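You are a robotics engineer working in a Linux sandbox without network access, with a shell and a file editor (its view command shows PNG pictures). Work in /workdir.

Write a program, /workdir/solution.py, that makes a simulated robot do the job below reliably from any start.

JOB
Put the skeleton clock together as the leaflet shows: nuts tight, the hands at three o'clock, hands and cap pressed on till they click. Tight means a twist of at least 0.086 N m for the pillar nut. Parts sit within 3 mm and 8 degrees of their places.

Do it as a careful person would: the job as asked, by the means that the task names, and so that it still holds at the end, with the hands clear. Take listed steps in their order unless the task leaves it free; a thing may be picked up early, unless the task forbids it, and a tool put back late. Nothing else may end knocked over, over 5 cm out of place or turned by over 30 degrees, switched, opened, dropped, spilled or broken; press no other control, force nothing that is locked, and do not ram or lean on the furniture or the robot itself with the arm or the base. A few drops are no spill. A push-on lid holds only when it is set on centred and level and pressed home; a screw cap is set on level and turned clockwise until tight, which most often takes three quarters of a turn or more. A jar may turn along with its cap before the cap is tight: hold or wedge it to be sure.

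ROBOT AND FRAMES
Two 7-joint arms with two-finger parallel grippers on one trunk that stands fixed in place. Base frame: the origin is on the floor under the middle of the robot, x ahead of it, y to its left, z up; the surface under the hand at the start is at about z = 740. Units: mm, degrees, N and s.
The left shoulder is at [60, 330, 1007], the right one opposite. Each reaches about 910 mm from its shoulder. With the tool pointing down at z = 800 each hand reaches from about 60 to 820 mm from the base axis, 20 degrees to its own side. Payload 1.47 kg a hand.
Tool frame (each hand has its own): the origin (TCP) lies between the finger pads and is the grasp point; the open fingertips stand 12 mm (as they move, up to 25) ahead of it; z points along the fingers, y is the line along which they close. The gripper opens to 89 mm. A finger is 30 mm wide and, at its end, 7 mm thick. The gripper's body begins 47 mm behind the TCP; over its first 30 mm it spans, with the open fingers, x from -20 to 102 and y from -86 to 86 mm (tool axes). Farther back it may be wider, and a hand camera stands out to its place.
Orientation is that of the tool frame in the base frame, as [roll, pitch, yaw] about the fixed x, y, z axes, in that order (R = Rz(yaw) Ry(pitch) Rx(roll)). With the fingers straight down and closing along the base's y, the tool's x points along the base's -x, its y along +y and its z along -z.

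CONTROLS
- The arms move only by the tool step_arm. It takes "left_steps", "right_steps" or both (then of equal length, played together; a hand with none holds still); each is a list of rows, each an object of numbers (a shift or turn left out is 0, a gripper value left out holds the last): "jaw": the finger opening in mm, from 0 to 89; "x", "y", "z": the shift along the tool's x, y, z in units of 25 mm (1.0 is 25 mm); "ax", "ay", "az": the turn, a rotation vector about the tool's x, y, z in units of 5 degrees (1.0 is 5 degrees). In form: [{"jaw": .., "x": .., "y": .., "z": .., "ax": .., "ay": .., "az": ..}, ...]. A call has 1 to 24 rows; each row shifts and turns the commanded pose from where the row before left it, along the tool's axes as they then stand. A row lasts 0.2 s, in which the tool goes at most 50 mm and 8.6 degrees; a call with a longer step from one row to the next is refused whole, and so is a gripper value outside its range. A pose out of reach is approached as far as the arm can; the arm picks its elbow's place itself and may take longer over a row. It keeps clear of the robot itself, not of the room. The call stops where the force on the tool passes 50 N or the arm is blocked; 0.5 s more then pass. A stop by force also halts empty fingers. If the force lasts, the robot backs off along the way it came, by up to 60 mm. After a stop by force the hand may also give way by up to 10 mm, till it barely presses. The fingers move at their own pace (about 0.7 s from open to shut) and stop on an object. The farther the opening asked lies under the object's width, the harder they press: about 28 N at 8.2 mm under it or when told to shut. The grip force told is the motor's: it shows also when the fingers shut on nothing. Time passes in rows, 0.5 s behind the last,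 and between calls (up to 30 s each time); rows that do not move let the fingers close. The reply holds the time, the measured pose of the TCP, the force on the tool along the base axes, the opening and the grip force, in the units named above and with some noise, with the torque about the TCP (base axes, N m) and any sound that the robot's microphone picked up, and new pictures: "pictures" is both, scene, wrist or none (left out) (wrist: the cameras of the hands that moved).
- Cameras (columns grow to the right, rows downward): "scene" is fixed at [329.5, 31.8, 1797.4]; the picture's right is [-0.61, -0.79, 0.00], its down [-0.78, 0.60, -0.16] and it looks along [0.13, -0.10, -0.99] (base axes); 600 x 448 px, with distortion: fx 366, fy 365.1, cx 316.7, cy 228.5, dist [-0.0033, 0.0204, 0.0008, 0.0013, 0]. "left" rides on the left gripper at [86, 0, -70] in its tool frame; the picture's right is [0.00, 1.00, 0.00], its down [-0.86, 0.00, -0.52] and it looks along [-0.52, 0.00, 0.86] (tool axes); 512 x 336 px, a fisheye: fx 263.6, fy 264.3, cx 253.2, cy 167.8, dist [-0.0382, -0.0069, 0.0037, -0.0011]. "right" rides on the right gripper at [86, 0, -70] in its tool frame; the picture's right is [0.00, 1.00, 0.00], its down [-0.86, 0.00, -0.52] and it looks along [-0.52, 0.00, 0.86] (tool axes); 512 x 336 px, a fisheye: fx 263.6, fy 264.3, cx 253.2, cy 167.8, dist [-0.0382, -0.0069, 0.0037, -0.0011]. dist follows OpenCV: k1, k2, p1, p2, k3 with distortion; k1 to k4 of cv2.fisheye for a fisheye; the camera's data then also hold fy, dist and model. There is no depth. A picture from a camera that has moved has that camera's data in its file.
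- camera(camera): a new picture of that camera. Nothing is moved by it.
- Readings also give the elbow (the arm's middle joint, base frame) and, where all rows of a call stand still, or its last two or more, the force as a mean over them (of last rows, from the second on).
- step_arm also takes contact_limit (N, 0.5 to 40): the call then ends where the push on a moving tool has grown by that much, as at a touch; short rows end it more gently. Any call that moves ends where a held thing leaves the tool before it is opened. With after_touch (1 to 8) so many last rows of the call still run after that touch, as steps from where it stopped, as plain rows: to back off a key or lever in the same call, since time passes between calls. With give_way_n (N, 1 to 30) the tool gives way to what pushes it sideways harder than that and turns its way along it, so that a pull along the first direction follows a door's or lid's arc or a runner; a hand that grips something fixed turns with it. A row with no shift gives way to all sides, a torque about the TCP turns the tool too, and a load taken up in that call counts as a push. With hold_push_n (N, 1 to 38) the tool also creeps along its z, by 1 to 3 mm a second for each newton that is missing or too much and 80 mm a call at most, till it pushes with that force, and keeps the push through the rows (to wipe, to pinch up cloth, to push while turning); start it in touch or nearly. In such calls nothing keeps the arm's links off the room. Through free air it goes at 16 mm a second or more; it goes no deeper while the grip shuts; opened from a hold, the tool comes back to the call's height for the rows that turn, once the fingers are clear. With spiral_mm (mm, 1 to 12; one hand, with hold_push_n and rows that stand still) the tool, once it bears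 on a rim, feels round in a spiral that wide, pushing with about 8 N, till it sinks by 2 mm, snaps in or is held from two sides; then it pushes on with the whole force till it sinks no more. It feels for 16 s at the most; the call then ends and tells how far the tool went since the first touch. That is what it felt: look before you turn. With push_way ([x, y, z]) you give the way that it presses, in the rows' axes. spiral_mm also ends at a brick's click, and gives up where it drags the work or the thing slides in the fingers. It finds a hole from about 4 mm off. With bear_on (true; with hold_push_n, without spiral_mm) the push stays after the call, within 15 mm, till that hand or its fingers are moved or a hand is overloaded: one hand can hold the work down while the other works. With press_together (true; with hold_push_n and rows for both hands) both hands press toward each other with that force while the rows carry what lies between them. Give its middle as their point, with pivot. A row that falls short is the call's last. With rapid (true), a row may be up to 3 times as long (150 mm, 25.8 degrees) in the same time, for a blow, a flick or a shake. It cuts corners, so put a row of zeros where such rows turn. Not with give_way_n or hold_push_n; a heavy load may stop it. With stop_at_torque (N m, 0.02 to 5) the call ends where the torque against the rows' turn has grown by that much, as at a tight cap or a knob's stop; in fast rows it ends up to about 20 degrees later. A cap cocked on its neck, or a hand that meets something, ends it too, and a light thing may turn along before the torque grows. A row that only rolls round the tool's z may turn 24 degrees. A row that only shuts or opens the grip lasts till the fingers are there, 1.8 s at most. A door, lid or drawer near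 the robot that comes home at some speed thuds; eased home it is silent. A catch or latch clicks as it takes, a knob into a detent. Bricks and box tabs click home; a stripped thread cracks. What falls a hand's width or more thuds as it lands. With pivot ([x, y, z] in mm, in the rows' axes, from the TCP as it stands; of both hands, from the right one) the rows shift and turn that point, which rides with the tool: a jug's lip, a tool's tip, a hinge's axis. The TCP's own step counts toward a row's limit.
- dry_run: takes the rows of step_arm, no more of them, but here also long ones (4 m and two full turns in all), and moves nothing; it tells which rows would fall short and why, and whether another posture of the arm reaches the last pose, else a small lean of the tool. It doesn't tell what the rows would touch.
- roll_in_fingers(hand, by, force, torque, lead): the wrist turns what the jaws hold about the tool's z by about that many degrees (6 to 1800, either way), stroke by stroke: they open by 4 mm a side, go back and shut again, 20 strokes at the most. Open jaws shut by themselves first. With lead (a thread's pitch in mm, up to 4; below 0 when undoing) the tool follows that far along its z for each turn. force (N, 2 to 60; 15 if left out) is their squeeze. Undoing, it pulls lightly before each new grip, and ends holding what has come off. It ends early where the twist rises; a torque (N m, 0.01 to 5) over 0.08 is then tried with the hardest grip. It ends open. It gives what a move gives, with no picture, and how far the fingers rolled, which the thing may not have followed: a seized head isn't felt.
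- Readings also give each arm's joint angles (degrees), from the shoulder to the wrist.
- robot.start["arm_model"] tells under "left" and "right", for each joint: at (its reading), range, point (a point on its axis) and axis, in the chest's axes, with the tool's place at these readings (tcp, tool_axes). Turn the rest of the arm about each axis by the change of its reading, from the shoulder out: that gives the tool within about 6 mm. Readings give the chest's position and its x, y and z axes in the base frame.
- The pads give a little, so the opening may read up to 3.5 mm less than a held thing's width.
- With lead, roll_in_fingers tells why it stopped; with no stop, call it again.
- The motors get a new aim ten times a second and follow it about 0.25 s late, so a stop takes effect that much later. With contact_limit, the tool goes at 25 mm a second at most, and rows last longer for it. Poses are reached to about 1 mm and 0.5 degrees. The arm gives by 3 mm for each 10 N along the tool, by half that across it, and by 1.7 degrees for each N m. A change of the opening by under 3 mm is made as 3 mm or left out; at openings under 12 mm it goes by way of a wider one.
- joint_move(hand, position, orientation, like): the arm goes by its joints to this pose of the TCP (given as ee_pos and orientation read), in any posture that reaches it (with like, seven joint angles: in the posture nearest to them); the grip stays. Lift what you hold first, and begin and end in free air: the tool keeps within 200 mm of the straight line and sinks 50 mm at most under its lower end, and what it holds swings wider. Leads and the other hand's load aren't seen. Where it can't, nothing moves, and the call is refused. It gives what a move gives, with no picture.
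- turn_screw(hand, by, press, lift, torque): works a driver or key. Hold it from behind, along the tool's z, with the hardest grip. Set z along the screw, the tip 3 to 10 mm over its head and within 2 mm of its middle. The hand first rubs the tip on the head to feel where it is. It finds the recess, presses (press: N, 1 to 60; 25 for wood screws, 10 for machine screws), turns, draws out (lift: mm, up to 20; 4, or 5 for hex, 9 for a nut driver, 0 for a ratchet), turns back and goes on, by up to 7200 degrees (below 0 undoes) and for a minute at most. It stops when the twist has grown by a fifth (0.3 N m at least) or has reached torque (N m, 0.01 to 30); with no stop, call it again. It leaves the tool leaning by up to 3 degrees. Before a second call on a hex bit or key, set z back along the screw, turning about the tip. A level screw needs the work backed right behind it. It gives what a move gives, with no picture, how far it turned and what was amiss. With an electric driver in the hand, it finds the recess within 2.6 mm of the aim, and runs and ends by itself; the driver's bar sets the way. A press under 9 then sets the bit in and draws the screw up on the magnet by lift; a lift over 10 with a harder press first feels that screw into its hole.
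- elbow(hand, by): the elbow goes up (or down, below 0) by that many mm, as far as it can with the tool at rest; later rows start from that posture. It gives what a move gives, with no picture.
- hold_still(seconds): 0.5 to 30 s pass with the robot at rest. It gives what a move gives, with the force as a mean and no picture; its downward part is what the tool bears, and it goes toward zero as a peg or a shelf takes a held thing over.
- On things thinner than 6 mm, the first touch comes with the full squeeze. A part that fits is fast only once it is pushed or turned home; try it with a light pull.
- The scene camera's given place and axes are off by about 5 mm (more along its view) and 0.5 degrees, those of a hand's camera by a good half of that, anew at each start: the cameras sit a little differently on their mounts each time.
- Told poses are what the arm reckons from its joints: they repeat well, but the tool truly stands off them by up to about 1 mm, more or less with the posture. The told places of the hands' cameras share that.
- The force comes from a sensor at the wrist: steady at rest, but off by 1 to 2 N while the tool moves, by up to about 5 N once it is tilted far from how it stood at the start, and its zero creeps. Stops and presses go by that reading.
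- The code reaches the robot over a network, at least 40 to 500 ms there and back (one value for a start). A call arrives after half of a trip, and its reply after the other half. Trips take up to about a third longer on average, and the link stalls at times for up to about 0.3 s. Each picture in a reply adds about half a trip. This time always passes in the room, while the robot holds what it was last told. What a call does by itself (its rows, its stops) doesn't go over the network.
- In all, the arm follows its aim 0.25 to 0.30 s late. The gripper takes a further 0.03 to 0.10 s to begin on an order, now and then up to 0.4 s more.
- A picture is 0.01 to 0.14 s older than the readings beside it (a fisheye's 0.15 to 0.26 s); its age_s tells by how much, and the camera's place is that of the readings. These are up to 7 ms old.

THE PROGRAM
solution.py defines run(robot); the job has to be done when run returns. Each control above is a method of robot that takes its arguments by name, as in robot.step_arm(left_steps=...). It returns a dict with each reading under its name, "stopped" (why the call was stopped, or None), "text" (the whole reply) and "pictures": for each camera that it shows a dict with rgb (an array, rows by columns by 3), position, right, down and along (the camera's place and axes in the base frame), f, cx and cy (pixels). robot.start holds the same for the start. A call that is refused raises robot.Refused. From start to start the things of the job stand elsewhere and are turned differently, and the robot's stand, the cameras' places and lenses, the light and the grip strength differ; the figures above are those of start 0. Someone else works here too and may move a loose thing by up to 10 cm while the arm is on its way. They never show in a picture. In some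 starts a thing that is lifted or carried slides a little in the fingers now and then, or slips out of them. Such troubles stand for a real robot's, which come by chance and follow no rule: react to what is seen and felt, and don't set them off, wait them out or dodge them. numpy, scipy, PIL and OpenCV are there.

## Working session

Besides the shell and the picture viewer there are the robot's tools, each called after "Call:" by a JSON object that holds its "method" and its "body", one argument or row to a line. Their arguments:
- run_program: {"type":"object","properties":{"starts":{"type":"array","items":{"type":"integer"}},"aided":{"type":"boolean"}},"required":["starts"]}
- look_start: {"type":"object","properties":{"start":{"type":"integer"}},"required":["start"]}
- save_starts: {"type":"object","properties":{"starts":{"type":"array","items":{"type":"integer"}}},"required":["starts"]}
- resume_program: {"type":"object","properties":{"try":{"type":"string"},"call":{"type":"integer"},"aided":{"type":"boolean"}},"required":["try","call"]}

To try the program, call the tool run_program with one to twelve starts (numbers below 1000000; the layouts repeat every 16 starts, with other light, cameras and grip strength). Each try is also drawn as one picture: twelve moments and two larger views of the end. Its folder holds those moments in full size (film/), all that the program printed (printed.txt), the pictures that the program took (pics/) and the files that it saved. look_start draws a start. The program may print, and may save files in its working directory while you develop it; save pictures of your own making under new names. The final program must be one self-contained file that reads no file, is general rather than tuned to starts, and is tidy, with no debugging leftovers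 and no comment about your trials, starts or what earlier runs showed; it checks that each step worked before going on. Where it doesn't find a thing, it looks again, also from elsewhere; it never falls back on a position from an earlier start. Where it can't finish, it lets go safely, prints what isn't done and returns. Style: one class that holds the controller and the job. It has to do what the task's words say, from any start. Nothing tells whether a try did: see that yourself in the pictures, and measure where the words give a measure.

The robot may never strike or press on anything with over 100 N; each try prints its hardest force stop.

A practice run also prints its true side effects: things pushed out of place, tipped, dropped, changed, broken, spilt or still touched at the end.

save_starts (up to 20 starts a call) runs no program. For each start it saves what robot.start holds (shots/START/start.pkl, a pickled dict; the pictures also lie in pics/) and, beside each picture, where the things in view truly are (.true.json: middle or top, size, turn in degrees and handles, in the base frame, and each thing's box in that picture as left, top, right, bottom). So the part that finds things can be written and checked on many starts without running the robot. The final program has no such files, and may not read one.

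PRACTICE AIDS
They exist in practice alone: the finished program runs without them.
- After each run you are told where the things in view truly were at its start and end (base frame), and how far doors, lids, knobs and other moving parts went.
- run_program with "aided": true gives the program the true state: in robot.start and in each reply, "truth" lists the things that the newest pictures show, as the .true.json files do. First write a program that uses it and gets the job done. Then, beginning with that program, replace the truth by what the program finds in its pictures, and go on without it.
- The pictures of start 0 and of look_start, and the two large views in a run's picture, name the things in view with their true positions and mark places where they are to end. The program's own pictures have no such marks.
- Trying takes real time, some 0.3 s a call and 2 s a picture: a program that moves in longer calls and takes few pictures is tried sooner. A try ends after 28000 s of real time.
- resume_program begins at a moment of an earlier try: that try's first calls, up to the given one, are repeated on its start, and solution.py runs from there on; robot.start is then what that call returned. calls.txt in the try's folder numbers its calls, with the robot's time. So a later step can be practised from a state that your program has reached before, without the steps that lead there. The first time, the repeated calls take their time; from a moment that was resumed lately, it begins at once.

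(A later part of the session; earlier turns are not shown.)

```bash
cd /workdir; sed -n 1,420p src/h_job.py
```

```text
# ---------------------------------------------------------------- the controller and the job

HOME = {hand: downward((310, 330 * side, 1000), 0) for hand, side in SIDE.items()}
SURVEY_LINES = {'right': (-350, -190, -30), 'left': (130, 290)}
SURVEY_POSTS = ((470, 0), (550, 20), (670, 31), (790, 31))          # the camera's x and the tool's lean
SURVEY_HEIGHT = 1000
ALL_ROUND = ((-125, 42), (-65, 28), (0, 0), (0, 30), (65, 28), (125, 42))
WORK_AREA = np.array([[-390, -305], [310, 685]])                    # corners, from the peg board's middle
ROOM, CLEAR_HEIGHT = 18., 940.
NUT_TWIST, NUT_PITCH, HARDEST_PUSH = .15, .8, 40.
PECKS = [(0, 0)] + [polar(radius, angle) for radius in (1.2, 2.3) for angle in (180, 0, 120, 300, 240, 60)]
ATTEMPTS = 20


class Clockmaker:
    """Puts the clock together, one arm at a time. A RuntimeError stands for a setback that may be tried again."""

    def __init__(self, robot):
        self.robot, self.state = robot, robot.start
        self.hand = self.aim = self.load = self.clock = None
        self.mounts = {hand: np.eye(4) for hand in SIDE}
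        self.fixtures, self.parts, self.steps_left = {}, [], list(STEPS)
        self.barred, self.failed_grips = [], []
        self.surveys, self.faint, self.ready, self.placed, self.clicked = 0, FAINT, False, None, False

    # ------------------------------------------------------------ what is known

    def tool(self):
        axes = Rotation.from_euler('xyz', self.state[self.hand + '_orientation'], degrees=True).as_matrix()
        return frame(self.state[self.hand + '_ee_pos'], axes)

    def jaw(self):
        return self.state[self.hand + '_grip_width']

    def force(self):
        return np.array(self.state[self.hand + '_wrist_force'])

    def things(self, *without):
        known = [self.clock, *self.fixtures.values(), *self.parts]
        return [thing for thing in known if thing and not any(thing is other for other in without)]

    def forget(self, part):
        self.parts = [other for other in self.parts if other is not part]

    def missing(self):
        names = [step.name for step in self.steps_left]
        for part in self.parts:
            names.remove(part.name)
        return names

    def work_area(self):
        return WORK_AREA + self.fixtures['peg board'].pose[:2, 3]

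    # ------------------------------------------------------------ moving

    def order(self, control, **arguments):
        """Calls one of the robot's controls and tells why it stopped early, if it did."""
        try:
            self.state = getattr(self.robot, control)(**arguments)
        except self.robot.Refused as refusal:
            raise RuntimeError(f'the robot refused {control}: {refusal}') from None
        if self.steps_left and self.steps_left[0].name in PUSHED:
            self.clicked |= any(sound in str(self.state.get('heard')) for sound in ('snap', 'click'))
        if self.state['stopped']:
            self.aim = self.tool()
        return self.state['stopped'] or ''

    def play(self, poses=(), jaw=None, still=0, **options):
        """Takes the working hand through the poses and tells whether a touch ended that."""
        poses = list(filled_in(self.aim, poses))
        for first in range(0, max(len(poses), 1), 24):
            rows = rows_through(self.aim, poses[first:first + 24]) + [{} for _ in range(still)]
            if jaw is not None:
                rows[0]['jaw'] = float(jaw)
            self.aim = [self.aim, *poses[first:first + 24]][-1]
            stopped = self.order('step_arm', **{self.hand + '_steps': rows}, **options)
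            if self.load and ('left the tool' in stopped or self.jaw() < self.load.width - 4):
                raise RuntimeError(f'the {self.let_go().name} slipped out of the fingers')
            if 'contact_limit' in options and 'as much as was asked' in stopped:
                return True
            if 'left the tool' in stopped:
                return False
            if stopped:
                raise RuntimeError(stopped)
            if np.greater(gap(self.tool(), self.aim), (12, 6)).any():
                self.aim = self.tool()
                raise RuntimeError('the arm fell short of its goal')
        return False

    def shove(self, goal):
        """One step of the commanded pose against something that doesn't give."""
        rows, self.aim = rows_through(self.aim, [goal]), goal
        return self.order('step_arm', **{self.hand + '_steps': rows + [{}]})

    def move(self, goal, step=45., jaw=None, route=None):
        """Goes to the goal, straight or by the route, and checks that it got there."""
        def arrived():
            return np.less(gap(self.tool(), goal), (2.5, 2)).all()

        for _ in range(3):
            self.play(route or between(self.hand, self.aim, goal, step), jaw)
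            if not arrived():
                self.play(still=1)
            if arrived():
                self.aim = nudged(goal, .2 * twist_between(goal, self.tool()))
                return
            self.aim, route = self.tool(), None
        raise RuntimeError('the arm fell short of its goal')

    def joints(self):
        return self.state[self.hand + '_joint angles']

    def move_by_joints(self, goal, like):
        angles = Rotation.from_matrix(goal[:3, :3]).as_euler('xyz', degrees=True)
        self.order('joint_move', hand=self.hand, position=goal[:3, 3].tolist(), orientation=angles.tolist(), like=like)
        self.aim = self.tool()

    def relax(self):
        """Takes an arm whose elbow has sunk or whose wrist has wound up back to its plain posture at home."""
        _, _, upper_arm, _, forearm, wrist, roll = self.joints()
        if max(abs(upper_arm), abs(forearm)) > 75 or wrist < 0 or abs(roll) > 165:
            heights = np.arange(self.aim[2, 3], CLEAR_HEIGHT, 20) + 20 - self.aim[2, 3]
            with contextlib.suppress(RuntimeError):
                self.play([drawn_in(self.hand, shift(z=height) @ self.aim, 25) for height in heights], still=1)
            self.move_by_joints(HOME[self.hand], HOME_JOINTS)

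    def feel(self, goal, force, step=2.):
        return self.play(between(self.hand, self.aim, goal, step), contact_limit=force)

    def rise(self, height):
        self.move(drawn_in(self.hand, shift(z=height) @ self.aim, 3), 12)

    def lift(self, height):
        """Raises the load gently, and lets go of it if it is caught on something."""
        goal = drawn_in(self.hand, shift(z=height) @ self.aim, 3)
        for _ in range(3):
            if not self.feel(goal, 6, 4):
                return
        raise RuntimeError(f'the {self.release().name} is caught')

    def back_off(self, distance):
        self.move(drawn_in(self.hand, self.aim @ shift(z=-distance), 3), 12)

    def set_jaw(self, jaw):
        self.play(jaw=jaw, still=1)

    def open_fingers(self, jaw):
        for _ in range(3):
            if self.jaw() < jaw - 2:
                self.set_jaw(jaw)

    def travel(self, goal, jaw=None):
        """Goes up, across and down to the goal, by the lowest way that keeps clear of everything."""
        def leg(*stations):
            return [drawn_in(self.hand, pose, 3) for start, end in zip(stations, stations[1:])
                    for pose in between(self.hand, start, end, 35)]

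        if not self.load:
            self.relax()
        things, widths = self.things(), {round(self.jaw()), round(self.jaw() if jaw is None else jaw)}
        for inward, height in itertools.product((0, 160), (0, 830, 870, 910, 950, 1000)):
            first, last = (shift(z=max(height - end[2, 3], 0)) @ end for end in (self.aim, goal))
            ways = [shift(x=-inward * (end[0, 3] > 600)) @ end for end in (first, last)] if inward else []
            across = leg(first, *ways, last)
            if all(clearance(pose, width, things, self.load, ROOM) >= ROOM
                   for pose in [first, *across] for width in widths):
                break
        if height > self.aim[2, 3]:
            self.play(leg(self.aim, first))
        self.move(goal, jaw=jaw, route=across + (leg(last, goal) if height > goal[2, 3] else []))

    def park(self):
        self.travel(HOME[self.hand], WIDE_OPEN)
        self.move_by_joints(HOME[self.hand], HOME_JOINTS)

    def use(self, hand):
        if hand != self.hand:
            self.park()
            self.hand = hand
            self.aim = self.tool()

    # ------------------------------------------------------------ looking

    def look(self):
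        self.play(still=1, pictures='wrist')
        return view_from(self.state['pictures'][self.hand], self.tool(), self.jaw(), self.mounts[self.hand])

    def look_round(self, place, distance=175, angles=((-80, 28), (0, 28), (80, 28))):
        """Views of a place from several sides, each given by the tool's roll and the camera's slant."""
        views, outward = [], heading(place - SHOULDER[self.hand])
        for roll, slant in angles[::-1 if roll_of(self.hand, self.aim) > 0 else 1]:
            for farther, lean in itertools.product((0, 35, 80), range(0, 49, 6)):
                camera = (shift(*place) @ turn(Z, outward) @ turn(Y, -lean) @ downward((0, 0, 0), roll)
                          @ turn(Y, -slant) @ shift(z=-distance - farther))
                tool = camera @ turn(Y, CAMERA_PITCH) @ shift(*-CAMERA_AT)
                if reachable(self.hand, tool, 14) and clearance(tool, WIDE_OPEN, self.things(), floor=ROOM) > ROOM + 2:
                    self.travel(tool, WIDE_OPEN)
                    views.append(self.look())
                    break
        return views

    def scan(self):
        """Views of the whole table by both hands, from other places each time."""
        views, aside = {}, (0, 55, -45)[self.surveys % 3]
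        self.surveys += 1
        for hand in sorted(SIDE, key=lambda hand: hand != self.hand):
            self.use(hand)
            views[hand] = []
            for line, y in enumerate(SURVEY_LINES[hand]):
                for x, lean in SURVEY_POSTS[::-1 if line % 2 else 1]:
                    camera = downward((x - abs(aside) * .7, y + aside, SURVEY_HEIGHT), 0) @ turn(Y, lean)
                    self.travel(drawn_in(hand, camera @ shift(*-CAMERA_AT)), WIDE_OPEN)
                    views[hand].append(self.look())
        return views

    def find_large_things(self, views):
        """Finds the clock, the peg board, the rack, the dial and the plate, as far as they are still apart."""
        sheet, found = overview(views, np.array([620, 0, TABLE + 14]), (440, 600), 3.5), {}
        left = [step.name for step in self.steps_left]
        for name, shape, height, yaws in (('enamel dial', SHAPES['enamel dial'], 12, [0]),
                                          ('clock', CLOCK, 0, range(0, 45, 5)),
                                          ('peg board', PEG_BOARD, 0, range(0, 360, 4)),
                                          ('front plate', SHAPES['front plate'], 12, range(0, 360, 6)),
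                                          ('rack', RACK, 0, range(0, 360, 4))):
            if name not in LARGE or name in left:
                found[name] = find_large(name, shape, TABLE + height, yaws, sheet, views, list(found.values()),
                                         LOOSE if name in LARGE else STANDING)
        return found

    def calibrate_camera(self, survey_views):
        """Finds how the working hand's camera sits on its mount, from views all round the clock."""
        views = self.look_round(self.clock.pose[:3, 3] + 57 * Z, 235, ALL_ROUND)
        _, mount = calibrate([self.clock], views, np.eye(4), (6, 4, 3, 2, 2, 1.4, 1.4, 1, 1))
        seen = fit(CLOCK, self.clock.pose, views, STANDING, (), WIDE_SPANS)
        if seen.share < CHANCE:
            raise RuntimeError('the clock is not where it was')
        self.clock.pose, self.clock.share = seen.pose, seen.share
        _, self.mounts[self.hand] = calibrate([self.clock], views + survey_views, mount, (2, 1.4, 1, 1))

    def get_ready(self):
        """Surveys the table, calibrates both cameras and finds everything."""
        for hand in SIDE:
            self.hand = hand
            self.move_by_joints(HOME[hand], HOME_JOINTS)
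        scans = self.scan()
        views = [*scans['left'], *scans['right']]
        found = self.find_large_things(views)
        self.clock = found['clock']
        self.clock.pose = turned_clock(self.clock, views, ())
        self.fixtures = {'peg board': found['peg board'], 'rack': found['rack'], 'leaflet': find_leaflet(views)}
        for hand in sorted(SIDE, key=lambda hand: hand != self.hand):
            self.use(hand)
            self.calibrate_camera(scans[hand])
        self.take_stock(views)
        self.ready = True

    def take_stock(self, views):
        """Renews all that is known from views of the whole table."""
        found = self.find_large_things(views)
        self.fixtures.update({name: found[name] for name in ('peg board', 'rack')})
        self.parts = [part for part in self.parts if part.name in SMALL]
        for name in LARGE:
            if name in found and found[name].share > FAINT:
                self.parts.append(settle_large(found[name], views, self.things()))
        low, high = self.work_area()
        self.review(views, (low + high) / 2, (high - low) / 2, SMALL)

    def spots_in(self, views, centre, half):
        """Busy places in an area that no known thing accounts for."""
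        board, (low, high) = self.fixtures['peg board'], self.work_area()
        marks = carry(board.pose, [(*at, 0) for at in PEGS + list(itertools.product((133, -133), (80, -80)))])
        return [spot for spot in busy_spots(views, np.r_[centre, TABLE + 10], half, self.things(*self.parts))
                if (low < spot[:2]).all() and (spot[:2] < high).all()
                and np.linalg.norm((marks - spot)[:, :2], axis=1).min() > 6
                and not any(covers(thing, spot, 5) for thing in self.things(board))]

    def spots_on_clock(self):
        """Places all over the clock, 10 mm above each level where something may come to lie."""
        names = [step.name for step in self.steps_left]
        levels = [level for name, level in LEVELS.items() if name not in names]
        return [carry(self.clock.pose, (x, y, level + 10)) for level in levels
                for x, y in itertools.product(range(-72, 73, 36), repeat=2) if math.hypot(x, y) < 90]

    def review(self, views, centre, half, names=()):
        """Checks the small parts known in an area, then looks there for those gone and the named ones, if missing."""
        names = list(names)
        for part in self.parts:
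            close = views_of(views, middle_of(part), 4, [self.clock])
            if part.name in SMALL and len(close) > 1 and (np.abs(middle_of(part)[:2] - centre) < half).all():
                self.forget(part)
                result = settle(part.name, part.pose, close, self.things(), tilt_of(part.pose) > 9)
                if result.share > min(self.faint, .8 * part.share):
                    self.parts.append(result)
                else:
                    names.append(part.name)
        wanted = [name for name in self.missing() if name in names and name in SMALL]
        if wanted:
            spots = self.spots_in(views, centre, half)
            self.parts += search(wanted, spots, views, self.things(), self.barred, self.faint)

    def hand_for(self, place):
        """The working hand if it reaches the place, or else the one that comes nearer."""
        return max(SIDE, key=lambda hand: min(spare_reach(hand, downward(place, 0)), 0) + 40 * (hand == self.hand))

    def examine(self, part):
        """Looks closely where a part is thought to be. Gives it as now seen, or None if it isn't there."""
        place = carry(part.pose, part.shape.middle * (.4, .4, 1))
        self.use(self.hand_for(place + 60 * Z))
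        views = self.look_round(place, 175 + 60 * (part.name in LARGE))
        self.forget(part)
        if part.name in LARGE:
            seen = [settle_large(part, views, self.things())]
        else:
            self.review(views, place[:2], (75, 75))
            foot = np.r_[place[:2], carry(part.pose, part.shape.cloud)[:, 2].min() + 10]
            spots = [foot] + self.spots_in(views, place[:2], (34, 34))[:3]
            seen = search([part.name], spots, views, self.things(), self.barred, self.faint, part)
        if seen and seen[0].share > self.faint:
            if part.name == NUT and seen[0].pose[:3, 2] @ part.pose[:3, 2] < 0:
                seen[0].pose = turned_over(seen[0])
            self.parts += seen
            return seen[0]
        self.barred.append(part)
        self.review(views, place[:2], (140, 140), [part.name])
        return None

    def known(self, name):
        return [part for part in self.parts if part.name == name]

    def hunt(self, name):
        """Searches the table for a part, then the clock, then closely the places that nothing accounts for."""
        views, (low, high) = sum(self.scan().values(), []), self.work_area()
        self.take_stock(views)
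        if name in LARGE or self.known(name):
            return
        spots = [spot for spot in self.spots_in(views, (low + high) / 2, (high - low) / 2)
                 if not any(covers(part, spot, 9) for part in self.parts)]
        self.use(self.hand_for(self.clock.pose[:3, 3] + 200 * Z))
        views = self.look_round(self.clock.pose[:3, 3] + 40 * Z, 235, ALL_ROUND)
        self.parts += search([name], self.spots_on_clock(), views, self.things(), self.barred, self.faint)
        for _ in range(4):
            if spots and not self.known(name):
                self.examine(thing_of(name, SHAPES[name], shift(*spots[0][:2], TABLE)))
                spots = [spot for spot in spots if np.linalg.norm(spot - spots[0]) > 60]

    def locate(self, step):
        """The part for the step, freshly seen from close by. If it is lost, ever fainter traces of it will do."""
        def trouble(part):
            on_pin = np.linalg.norm((part.pose - self.seat_of(step))[:2, 3]) < 6
            return tilt_of(part.pose) + part.pose[0, 3] / 20 - 400 * on_pin

        for _ in range(12):
            if self.known(step.name):
                part = self.examine(min(self.known(step.name), key=trouble))
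                if part:
                    return part
            else:
                self.hunt(step.name)
                if not self.known(step.name):
                    self.barred = []
            self.faint = max(self.faint - .02, FAINT - .1)
        raise LookupError(f'the {step.name} is nowhere to be seen')

    def check_clock(self, view, others):
        """Renews the clock's pose from the working hand's present view."""
        level = shift(*self.clock.pose[:2, 3], TABLE) @ turn(Z, heading(self.clock.pose[:, 0]))
        seen = max((fit(self.clock.shape, level, [view], STANDING, others, spans) for spans in (SPANS, WIDE_SPANS)),
                   key=merit_of)
        self.clock.share = seen.share
        if seen.share < CHANCE:
            raise RuntimeError('the clock is not where it was')
        self.clock.pose = seen.pose

    def find_clock(self):
        """Finds the clock anew, near where it stood or else anywhere on the table."""
        for attempt in range(3):
            centre = self.clock.pose[:3, 3]
            views = sum(self.scan().values(), []) if attempt else self.look_round(centre + 40 * Z, 260)
            sheet = overview(views, centre + 14 * Z, (260, 260), 3.5)
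            found = find_large('clock', CLOCK, TABLE, range(0, 45, 5), sheet, views, ())
            self.clock.pose = turned_clock(thing_of('clock', self.clock.shape, found.pose), views, ())
            views = self.look_round(self.clock.pose[:3, 3] + 57 * Z, 235)
            seen = fit(self.clock.shape, self.clock.pose, views, STANDING, (), WIDE_SPANS)
            self.clock.pose, self.clock.share = seen.pose, seen.share
            if seen.share > CHANCE:
                return
        raise LookupError('the clock is nowhere to be seen')

    # ------------------------------------------------------------ planning

    def seat_of(self, step):
        return self.clock.pose @ step.seat

    def reach_for(self, hand, step):
        """By how many mm this arm reaches beyond what the step needs."""
        tools = np.array([self.seat_of(step) @ grip.pose for grip in straight_grips(step.name)])
        return spare_reach(hand, shift(z=step.entry + 15) @ tools).max()

    def plan_fitting(self, part, step):
        """The best grip with which one hand can take the part straight to its seat, if there is one."""
        best, bound, grips = None, 60, straight_grips(part.name)
        for hand in SIDE if tilt_of(part.pose) < 10 else ():
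            tools = [self.seat_of(step) @ grip.pose for grip in grips]
            seats = [stance(hand, tool, grip.width, self.things(part), (7,))[0]
                     if reachable(hand, shift(z=step.entry + 15) @ tool, 2) else np.inf for tool, grip in zip(tools, grips)]
            for index, grip in enumerate(grips):
                fitting = index if part.name in KEYED else np.argmin(seats)
                cost, tool = seats[fitting] + 1.5 * (hand != self.hand), part.pose @ grip.pose
                if cost < bound and not any(np.less(gap(tool, failed), (8, 20)).all() for failed in self.failed_grips):
                    extra, jaw = stance(hand, tool, grip.width, self.things())
                    if cost + extra < bound:
                        bound, best = cost + extra, Record(hand=hand, grip=grip, jaw=jaw, fitting=grips[fitting].pose)
        return best

    def plan_staging(self, part, *without):
        """The best grip with which to stand the part up elsewhere, if there is one."""
        best = None
        for hand in sorted(SIDE, key=lambda hand: hand != self.hand):
```

```bash
cd /workdir; sed -n 420,790p src/h_job.py
```

```text
        for hand in sorted(SIDE, key=lambda hand: hand != self.hand):
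            best = best_grip(hand, part, self.things(part, *without), best.cost - 2 if best else 70, self.failed_grips) or best
        return best

    def free_place(self):
        """A tool pose that lets the load down on bare table, where the arm that is to fit it can stand over it."""
        part, things, (low, high) = self.load.part, self.things(), self.work_area()
        _, lean, height = setting_down(part.shape, Record(pose=inverse(self.load.pose), width=self.load.width))
        step = next(step for step in self.steps_left if step.name == part.name)
        places = np.array([(x, y, TABLE) for x in np.arange(max(low[0] + 70, 340), high[0] - 140, 25)
                           for y in np.arange(low[1] + 80, high[1] - 200, 25)])
        taken = cKDTree(np.vstack([carry(thing.pose, thing.shape.cloud)[:, :2] for thing in things]))
        room = taken.query(places[:, :2])[0] - part.shape.extent
        above = np.array([downward(place + 90 * Z, 0) for place in places])
        spare = {hand: np.minimum(spare_reach(hand, above), self.reach_for(hand, step) + 35) - 25 * (hand != self.hand)
                 for hand in SIDE}
        costs = (150 / np.clip(room, 1, 80) + np.linalg.norm(places - self.aim[:3, 3], axis=1) / 300
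                 + np.maximum(45 - np.maximum(*spare.values()), 0) / 10 + 999 * (spare_reach(self.hand, above) < 0))
        options = []
        for index in np.argsort(costs)[:40:3]:
            for yaw in range(0, 360, 30):
                tool = downward((0, 0, 0), yaw) @ turn(Y, lean)
                tool[:3, 3] = places[index] + height * Z - carry(tool @ self.load.pose, part.shape.middle) * (1, 1, 0)
                options.append((costs[index] + stance(self.hand, tool, self.load.width, things, (12,))[0]
                                + 50 * (rest_on(things, HUB, shift(*places[index] + 30 * Z))[2, 3] > TABLE)
                                + 100 / max(clearance(shift(z=24) @ tool, self.load.width, things, self.load), 1), tool))
        cost, tool = min(options, key=lambda option: option[0])
        on_rack = part.name in LARGE and covers(self.fixtures['rack'], self.load.origin[:3, 3], 60)
        return self.load.origin if on_rack or cost > 150 else tool

    # ------------------------------------------------------------ handling

    def grasp(self, thing, plan):
        """Comes in along the fingers, after a last look, and shuts them; gives the tool pose that was aimed at."""
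        self.use(plan.hand)
        tool, wide = thing.pose @ plan.grip.pose, min(plan.grip.width + 26, WIDE_OPEN)
        self.failed_grips.append(tool)
        back = next((back for back in (45, 65, 85) if clearance(tool @ shift(z=-back), wide, self.things()) > 6), 105)
        self.travel(drawn_in(self.hand, tool @ shift(z=-back), 3), wide)
        seen = fit(thing.shape, thing.pose, [self.look()], STANDING, self.things(thing))
        if seen.share < self.faint - .1 or gap(seen.pose, thing.pose)[0] > 6:
            raise RuntimeError(f'the {thing.name} has moved')
        round_and_upright = thing.name in SMALL and thing.name not in KEYED and tilt_of(thing.pose) < 9
        thing.pose = frame(seen.pose[:3, 3], (thing if round_and_upright else seen).pose[:3, :3])
        tool = thing.pose @ plan.grip.pose
        self.move(drawn_in(self.hand, tool @ shift(z=5 - back), 1), jaw=plan.jaw)
        self.feel(tool, 4, 2.5)
        if gap(self.tool(), tool)[0] < 3:
            self.set_jaw(0)
            if abs(self.jaw() - plan.grip.width) < 1.8:
                self.failed_grips.pop()
                return tool
            self.set_jaw(plan.jaw)
        self.back_off(30)
        raise RuntimeError(f'the fingers did not get hold of the {thing.name}')

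    def pick(self, part, plan):
        aimed = self.grasp(part, plan)
        centred = shift(y=-(inverse(self.tool()) @ aimed)[1, 3])
        self.load = Record(part=part, pose=centred @ inverse(self.tool()) @ part.pose, width=self.jaw(), origin=aimed)
        self.forget(part)
        self.lift(16)

    def let_go(self):
        """Notes that the load is now a loose part again, somewhere under the hand."""
        part, pose, self.load = self.load.part, self.tool() @ self.load.pose, None
        part.pose = rest_on(self.things(), part.shape, upright(pose) if tilt_of(pose) < 50 else pose)
        self.parts.append(part)
        return part

    def release(self, by=8):
        part = self.let_go()
        self.play(jaw=min(self.jaw() + by, WIDE_OPEN), still=3)
        return part

    def set_down(self):
        tool = self.free_place()
        self.travel(shift(z=26) @ tool)
        self.move(shift(z=14) @ tool, 6)
        self.feel(shift(z=-1) @ tool, 3, 1.5)
        self.release(12)
        self.back_off(40)

    def restage(self, part):
        """Stands the part up on a free place, or else first takes away a neighbour that is in the way."""
        plan = self.plan_staging(part)
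        if not plan:
            near = sorted((other for other in self.parts if other is not part and other.name in SMALL),
                          key=lambda other: np.linalg.norm(middle_of(other) - middle_of(part)))[:3]
            blocking = next((other for other in near if self.plan_staging(part, other)), None)
            if not blocking and not self.plan_staging(part, *near):
                self.failed_grips = []
                raise RuntimeError(f'there is no way to grip the {part.name}')
            part = self.examine(blocking or near[0])
            plan = part and self.plan_staging(part)
        if plan:
            self.pick(part, plan)
            self.set_down()

    def draw_clock_near(self):
        """Slides the clock toward an arm if one of its pins is out of reach, pulling in line with its middle."""
        worst = min(self.steps_left, key=lambda step: max(self.reach_for(hand, step) for hand in SIDE))
        hand = max(SIDE, key=lambda hand: self.reach_for(hand, worst))
        if self.reach_for(hand, worst) > 4:
            return
        way = unit((SHOULDER[hand] - self.seat_of(worst)[:3, 3]) * (1, 1, 0))
        pull, options = shift(*way * (10 - self.reach_for(hand, worst))), []
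        for grip in straight_grips('clock'):
            cost, jaw = stance(hand, self.clock.pose @ grip.pose, grip.width, self.things())
            lever = self.clock.pose[:3, :3] @ grip.pose[:3, 3]
            options.append(Record(hand=hand, grip=grip, jaw=jaw, cost=cost + abs(np.cross(lever, way)[2]) / 8))
        plan = min(options, key=lambda option: option.cost)
        self.clock.share = 0.
        self.grasp(self.clock, plan)
        self.play(between(hand, self.aim, pull @ self.aim, 3), still=2)
        self.clock.pose = pull @ self.clock.pose
        self.set_jaw(plan.jaw)
        self.rise(80)
        self.find_clock()

    # ------------------------------------------------------------ fitting

    def line_up(self, step, fitting):
        """Brings the load over its pin and, from a picture of both, gives the tool pose that seats it."""
        self.travel(shift(z=step.entry + 9) @ self.seat_of(step) @ fitting)
        view, part = self.look(), self.load.part
        seen = fit(part.shape, view.tool @ self.load.pose, [view], IN_HAND, axes=view.tool[:3, :3])
        if seen.share < CHANCE:
            raise RuntimeError(f'the {part.name} has shifted in the fingers')
        part.pose, self.load.pose = seen.pose, inverse(view.tool) @ seen.pose
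        self.check_clock(view, [part, *self.parts])
        seat = self.seat_of(step)
        skew = heading((fitting @ self.load.pose)[:, 0]) if part.name in KEYED else 0
        tool = seat @ turn(Z, -skew) @ fitting
        return shift(*seat[:3, 3] - (tool @ self.load.pose)[:3, 3]) @ tool

    def height_over(self, tool):
        return self.tool()[2, 3] - tool[2, 3]

    def slide_down(self, tool, lowest, force):
        """Lowers the hand toward a height over the tool pose for as long as it gets on; gives the height reached."""
        for _ in range(12):
            before = self.height_over(tool)
            touched = self.feel(shift(z=lowest) @ tool, force, 2.2 if before - lowest > 12 else 1.1)
            if not touched or before - self.height_over(tool) < .5 or self.height_over(tool) < lowest + 3:
                break
        return self.height_over(tool)

    def lower(self, step, tool):
        """Feels the load onto its pin and down to its seat; gives how far above that it stays."""
        def turned(pose, yaw):
            foot = (pose @ self.load.pose)[:3, 3]
            return shift(*foot) @ turn(Z, yaw) @ shift(*-foot) @ pose

        wiggle = .8 if step.name in LARGE else 4.
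        for index, (x, y) in enumerate(PECKS):
            trial = turned(tool, (0, wiggle, -wiggle)[index % 3] * (step.name == 'enamel dial')) @ shift(x, y)
            self.move(shift(z=step.entry + 6) @ trial)
            self.aim = self.tool()
            self.move(shift(z=step.entry + 3.5) @ trial)
            if self.slide_down(trial, step.entry - 6, 5) < step.entry - 2.5:
                break
        else:
            raise RuntimeError(f'the {step.name} did not find its pin')
        for yaw in (0, 1, -1, 2, -2):
            tool = turned(trial, yaw * wiggle)
            if yaw:
                self.move(shift(z=self.height_over(tool) + 2.5) @ tool)
            height = self.slide_down(tool, -1.5, 8 if step.name not in LARGE else 5)
            if height < step.proud + 2:
                return height
        raise RuntimeError(f'the {step.name} does not go down')

    def reject_nut(self, nut):
        """A nut only takes its thread with the right face up."""
        nut.pose, self.placed = turned_over(nut), None
        raise RuntimeError('the nut is upside down')

    def insert(self, step, part, plan):
        self.pick(part, plan)
        self.clicked = False
        height = self.lower(step, self.line_up(step, plan.fitting))
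        if step.name in HANDS:
            self.push_home()
        self.release().pose = self.seat_of(step)
        if step.name == NUT and height < step.proud / 2:
            self.rise(30)
            self.reject_nut(part)

    def tool_at(self, step, height=0.):
        """The tool pose that grips the placed part on its seat, raised by so much."""
        return shift(z=height) @ self.seat_of(step) @ self.placed.fitting

    def confirm(self, step):
        """Looks from above at the placed part; gives by how many degrees it is turned from where it should be."""
        part, above = self.placed.part, drawn_in(self.placed.hand, self.tool_at(step, 45), 3)
        self.use(self.placed.hand)
        if np.linalg.norm((above - self.aim)[:2, 3]) > 12:
            self.travel(above, self.placed.grip.width + 8)
        self.open_fingers(self.placed.grip.width + 8)
        self.move(above, 12)
        view = self.look()
        self.check_clock(view, self.parts)
        guess = shift(z=step.proud / 2) @ self.seat_of(step)
        seen = max((fit(part.shape, guess @ turn(Z, yaw), [view], ON_PIN, self.things(part))
                    for yaw in ((0, 4, -4, 8, -8) if part.name in HANDS else (0,))), key=merit_of)
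        if seen.share < CHANCE or gap(seen.pose, guess)[0] > 4:
            self.placed = None
            raise RuntimeError(f'the {step.name} is not seen on its seat')
        part.pose = seen.pose
        return heading((inverse(guess) @ seen.pose)[:, 0]) if step.name in KEYED else 0.

    def straddle(self, step, height):
        """Lowers the open fingers round the placed part."""
        self.move(self.tool_at(step, height + 20), 12)
        if self.slide_down(self.tool_at(step), height, 4) > height + 2.5:
            self.rise(20)
            raise RuntimeError(f'the fingers do not get round the {step.name}')

    def straighten(self, step):
        """Checks that the placed part is on its seat, and turns it on its pin until it points the right way."""
        for attempt in range(4):
            skew = self.confirm(step)
            if abs(skew) < 3.5 + attempt or self.clicked:
                return
            if step.name in LARGE:
                break
            self.straddle(step, 1)
            self.set_jaw(0)
            self.play(between(self.hand, self.aim, self.aim @ turn(Z, skew), swing=1.5), still=2)
        self.placed = None
        raise RuntimeError(f'the {step.name} does not point the right way')

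    def tighten(self, step):
        """Turns the nut until the twist rises, and again until it rises at once; then unwinds the wrist."""
        self.straddle(step, 3)
        stops = []
        for _ in range(5):
            stops.append(self.order('roll_in_fingers', hand=self.hand, by=1500, torque=NUT_TWIST, lead=NUT_PITCH))
            tight, self.aim = 'twist' in stops[-1] and self.state['fingers rolled'] < 120, self.tool()
            if tight or stops[-1] and 'twist' not in stops[-1]:
                break
            self.play([downward(self.tool_at(step, 2.5)[:3, 3], heading(self.aim[:, 0]))])
        wound = SIDE[self.hand] * self.joints()[6]
        self.play([shift(z=height) @ self.aim for height in (0, 0, 8, 20, 32)], self.placed.grip.width + 8)
        self.play([self.aim @ turn(Z, wound * share) for share in (.5, 1)])
        if not any(stops):
            self.reject_nut(self.placed.part)
        if not tight:
            raise RuntimeError('the nut is not tight yet')

    def push_home(self):
        """Presses down ever harder, steering off side forces, until a click is heard; then eases off again."""
        start, top, rest = self.aim, self.tool(), self.force()
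        for _ in range(16):
            push = self.force() - rest
            if self.clicked or push[2] > HARDEST_PUSH or self.height_over(top) < -5:
                break
            if self.shove(shift(*.3 * push[:2], -2.5) @ self.aim):
                break
        self.shove(shift(z=min(self.height_over(top) + 1, 0)) @ start)

    def press(self, step):
        """Feels the top of a small part with the fingertips, on both sides of its pin; presses a push fit home."""
        jaw = 0 if step.name == 'centre cap' else 7.5
        top = self.seat_of(step)[2, 3] + SHAPES[step.name].high.max() + tip_at(jaw)
        tool = self.tool_at(step, top - self.tool_at(step)[2, 3])
        self.move(shift(z=7) @ tool)
        self.set_jaw(jaw)
        height = self.slide_down(tool, -3.5, 4)
        if step.name in PUSHED:
            self.push_home()
        self.open_fingers(self.placed.grip.width + 8)
        if not (self.clicked if step.name in PUSHED else abs(height) < 2.4):
            self.placed = None
            raise RuntimeError(f'the {step.name} is not home')

    def finish(self, step):
        """Makes the placed part fast and checks it; from then on it counts as a piece of the clock."""
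        self.straighten(step)
        if step.name == NUT:
            self.tighten(step)
            self.confirm(step)
        if step.name in SMALL and not self.clicked:
            self.press(step)
        if step.name in KEYED + PUSHED and step.name in SMALL:
            self.straighten(step)
        self.move(drawn_in(self.hand, self.tool_at(step, 45), 3), 12)
        self.forget(self.placed.part)
        self.clock.shape = joined(self.clock.shape, SHAPES[step.name], step.seat[:3, 3])

    # ------------------------------------------------------------ the job

    def recover(self):
        """Leaves the working hand empty and in free air."""
        for attempt in range(5):
            try:
                self.aim = self.tool()
                if self.load and attempt > 2:
                    self.feel(shift(z=TABLE - self.aim[2, 3]) @ self.aim, 3, 4)
                    self.release()
                if self.load:
                    self.lift(16)
                elif self.state[self.hand + '_gripper_force'] > 5:
                    self.set_jaw(min(self.jaw() + 10, WIDE_OPEN))
                self.relax()
                if self.load:
                    self.set_down()
                return
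            except RuntimeError as setback:
                print('Setback:', setback)

    def place(self, step):
        """Puts the step's part on its pin, unless it is fast there already, or else stands it where that can be done."""
        self.draw_clock_near()
        part = self.locate(step)
        plan = self.plan_fitting(part, step)
        if not plan:
            return self.restage(part)
        on_pin = gap(part.pose, self.seat_of(step))[0] < step.proud + 3
        if not (on_pin and (self.clicked or step.name == NUT)):
            self.insert(step, part, plan)
        self.placed = Record(part=part, **vars(plan))

    def carry_out(self, step):
        """Tries the step until it is done; after every third setback the other hand takes over if it can."""
        self.barred, self.failed_grips, self.faint, self.placed, self.clicked = [], [], FAINT, None, False
        setbacks = 0
        for _ in range(ATTEMPTS):
            try:
                if not self.ready:
                    self.get_ready()
                if setbacks > 2:
                    setbacks = 0
                    self.use(next(hand for hand in SIDE if hand != self.hand))
                if self.clock.share < CHANCE:
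                    self.find_clock()
                if not self.placed:
                    self.place(step)
                if self.placed:
                    return self.finish(step)
            except (RuntimeError, ValueError) as setback:
                print('Setback:', setback)
                setbacks += 1
                self.recover()
        raise LookupError(f'the {step.name} could not be fitted')

    def assemble(self):
        try:
            while self.steps_left:
                self.carry_out(self.steps_left[0])
                del self.steps_left[0]
            print('The clock is put together.')
        except LookupError as reason:
            print(f'Stopped: {reason}. Not fitted:', ', '.join(step.name for step in self.steps_left))
        try:
            self.recover()
            self.park()
        except RuntimeError as reason:
            print('The arm could not be parked:', reason)


def run(robot):
    Clockmaker(robot).assemble()
```

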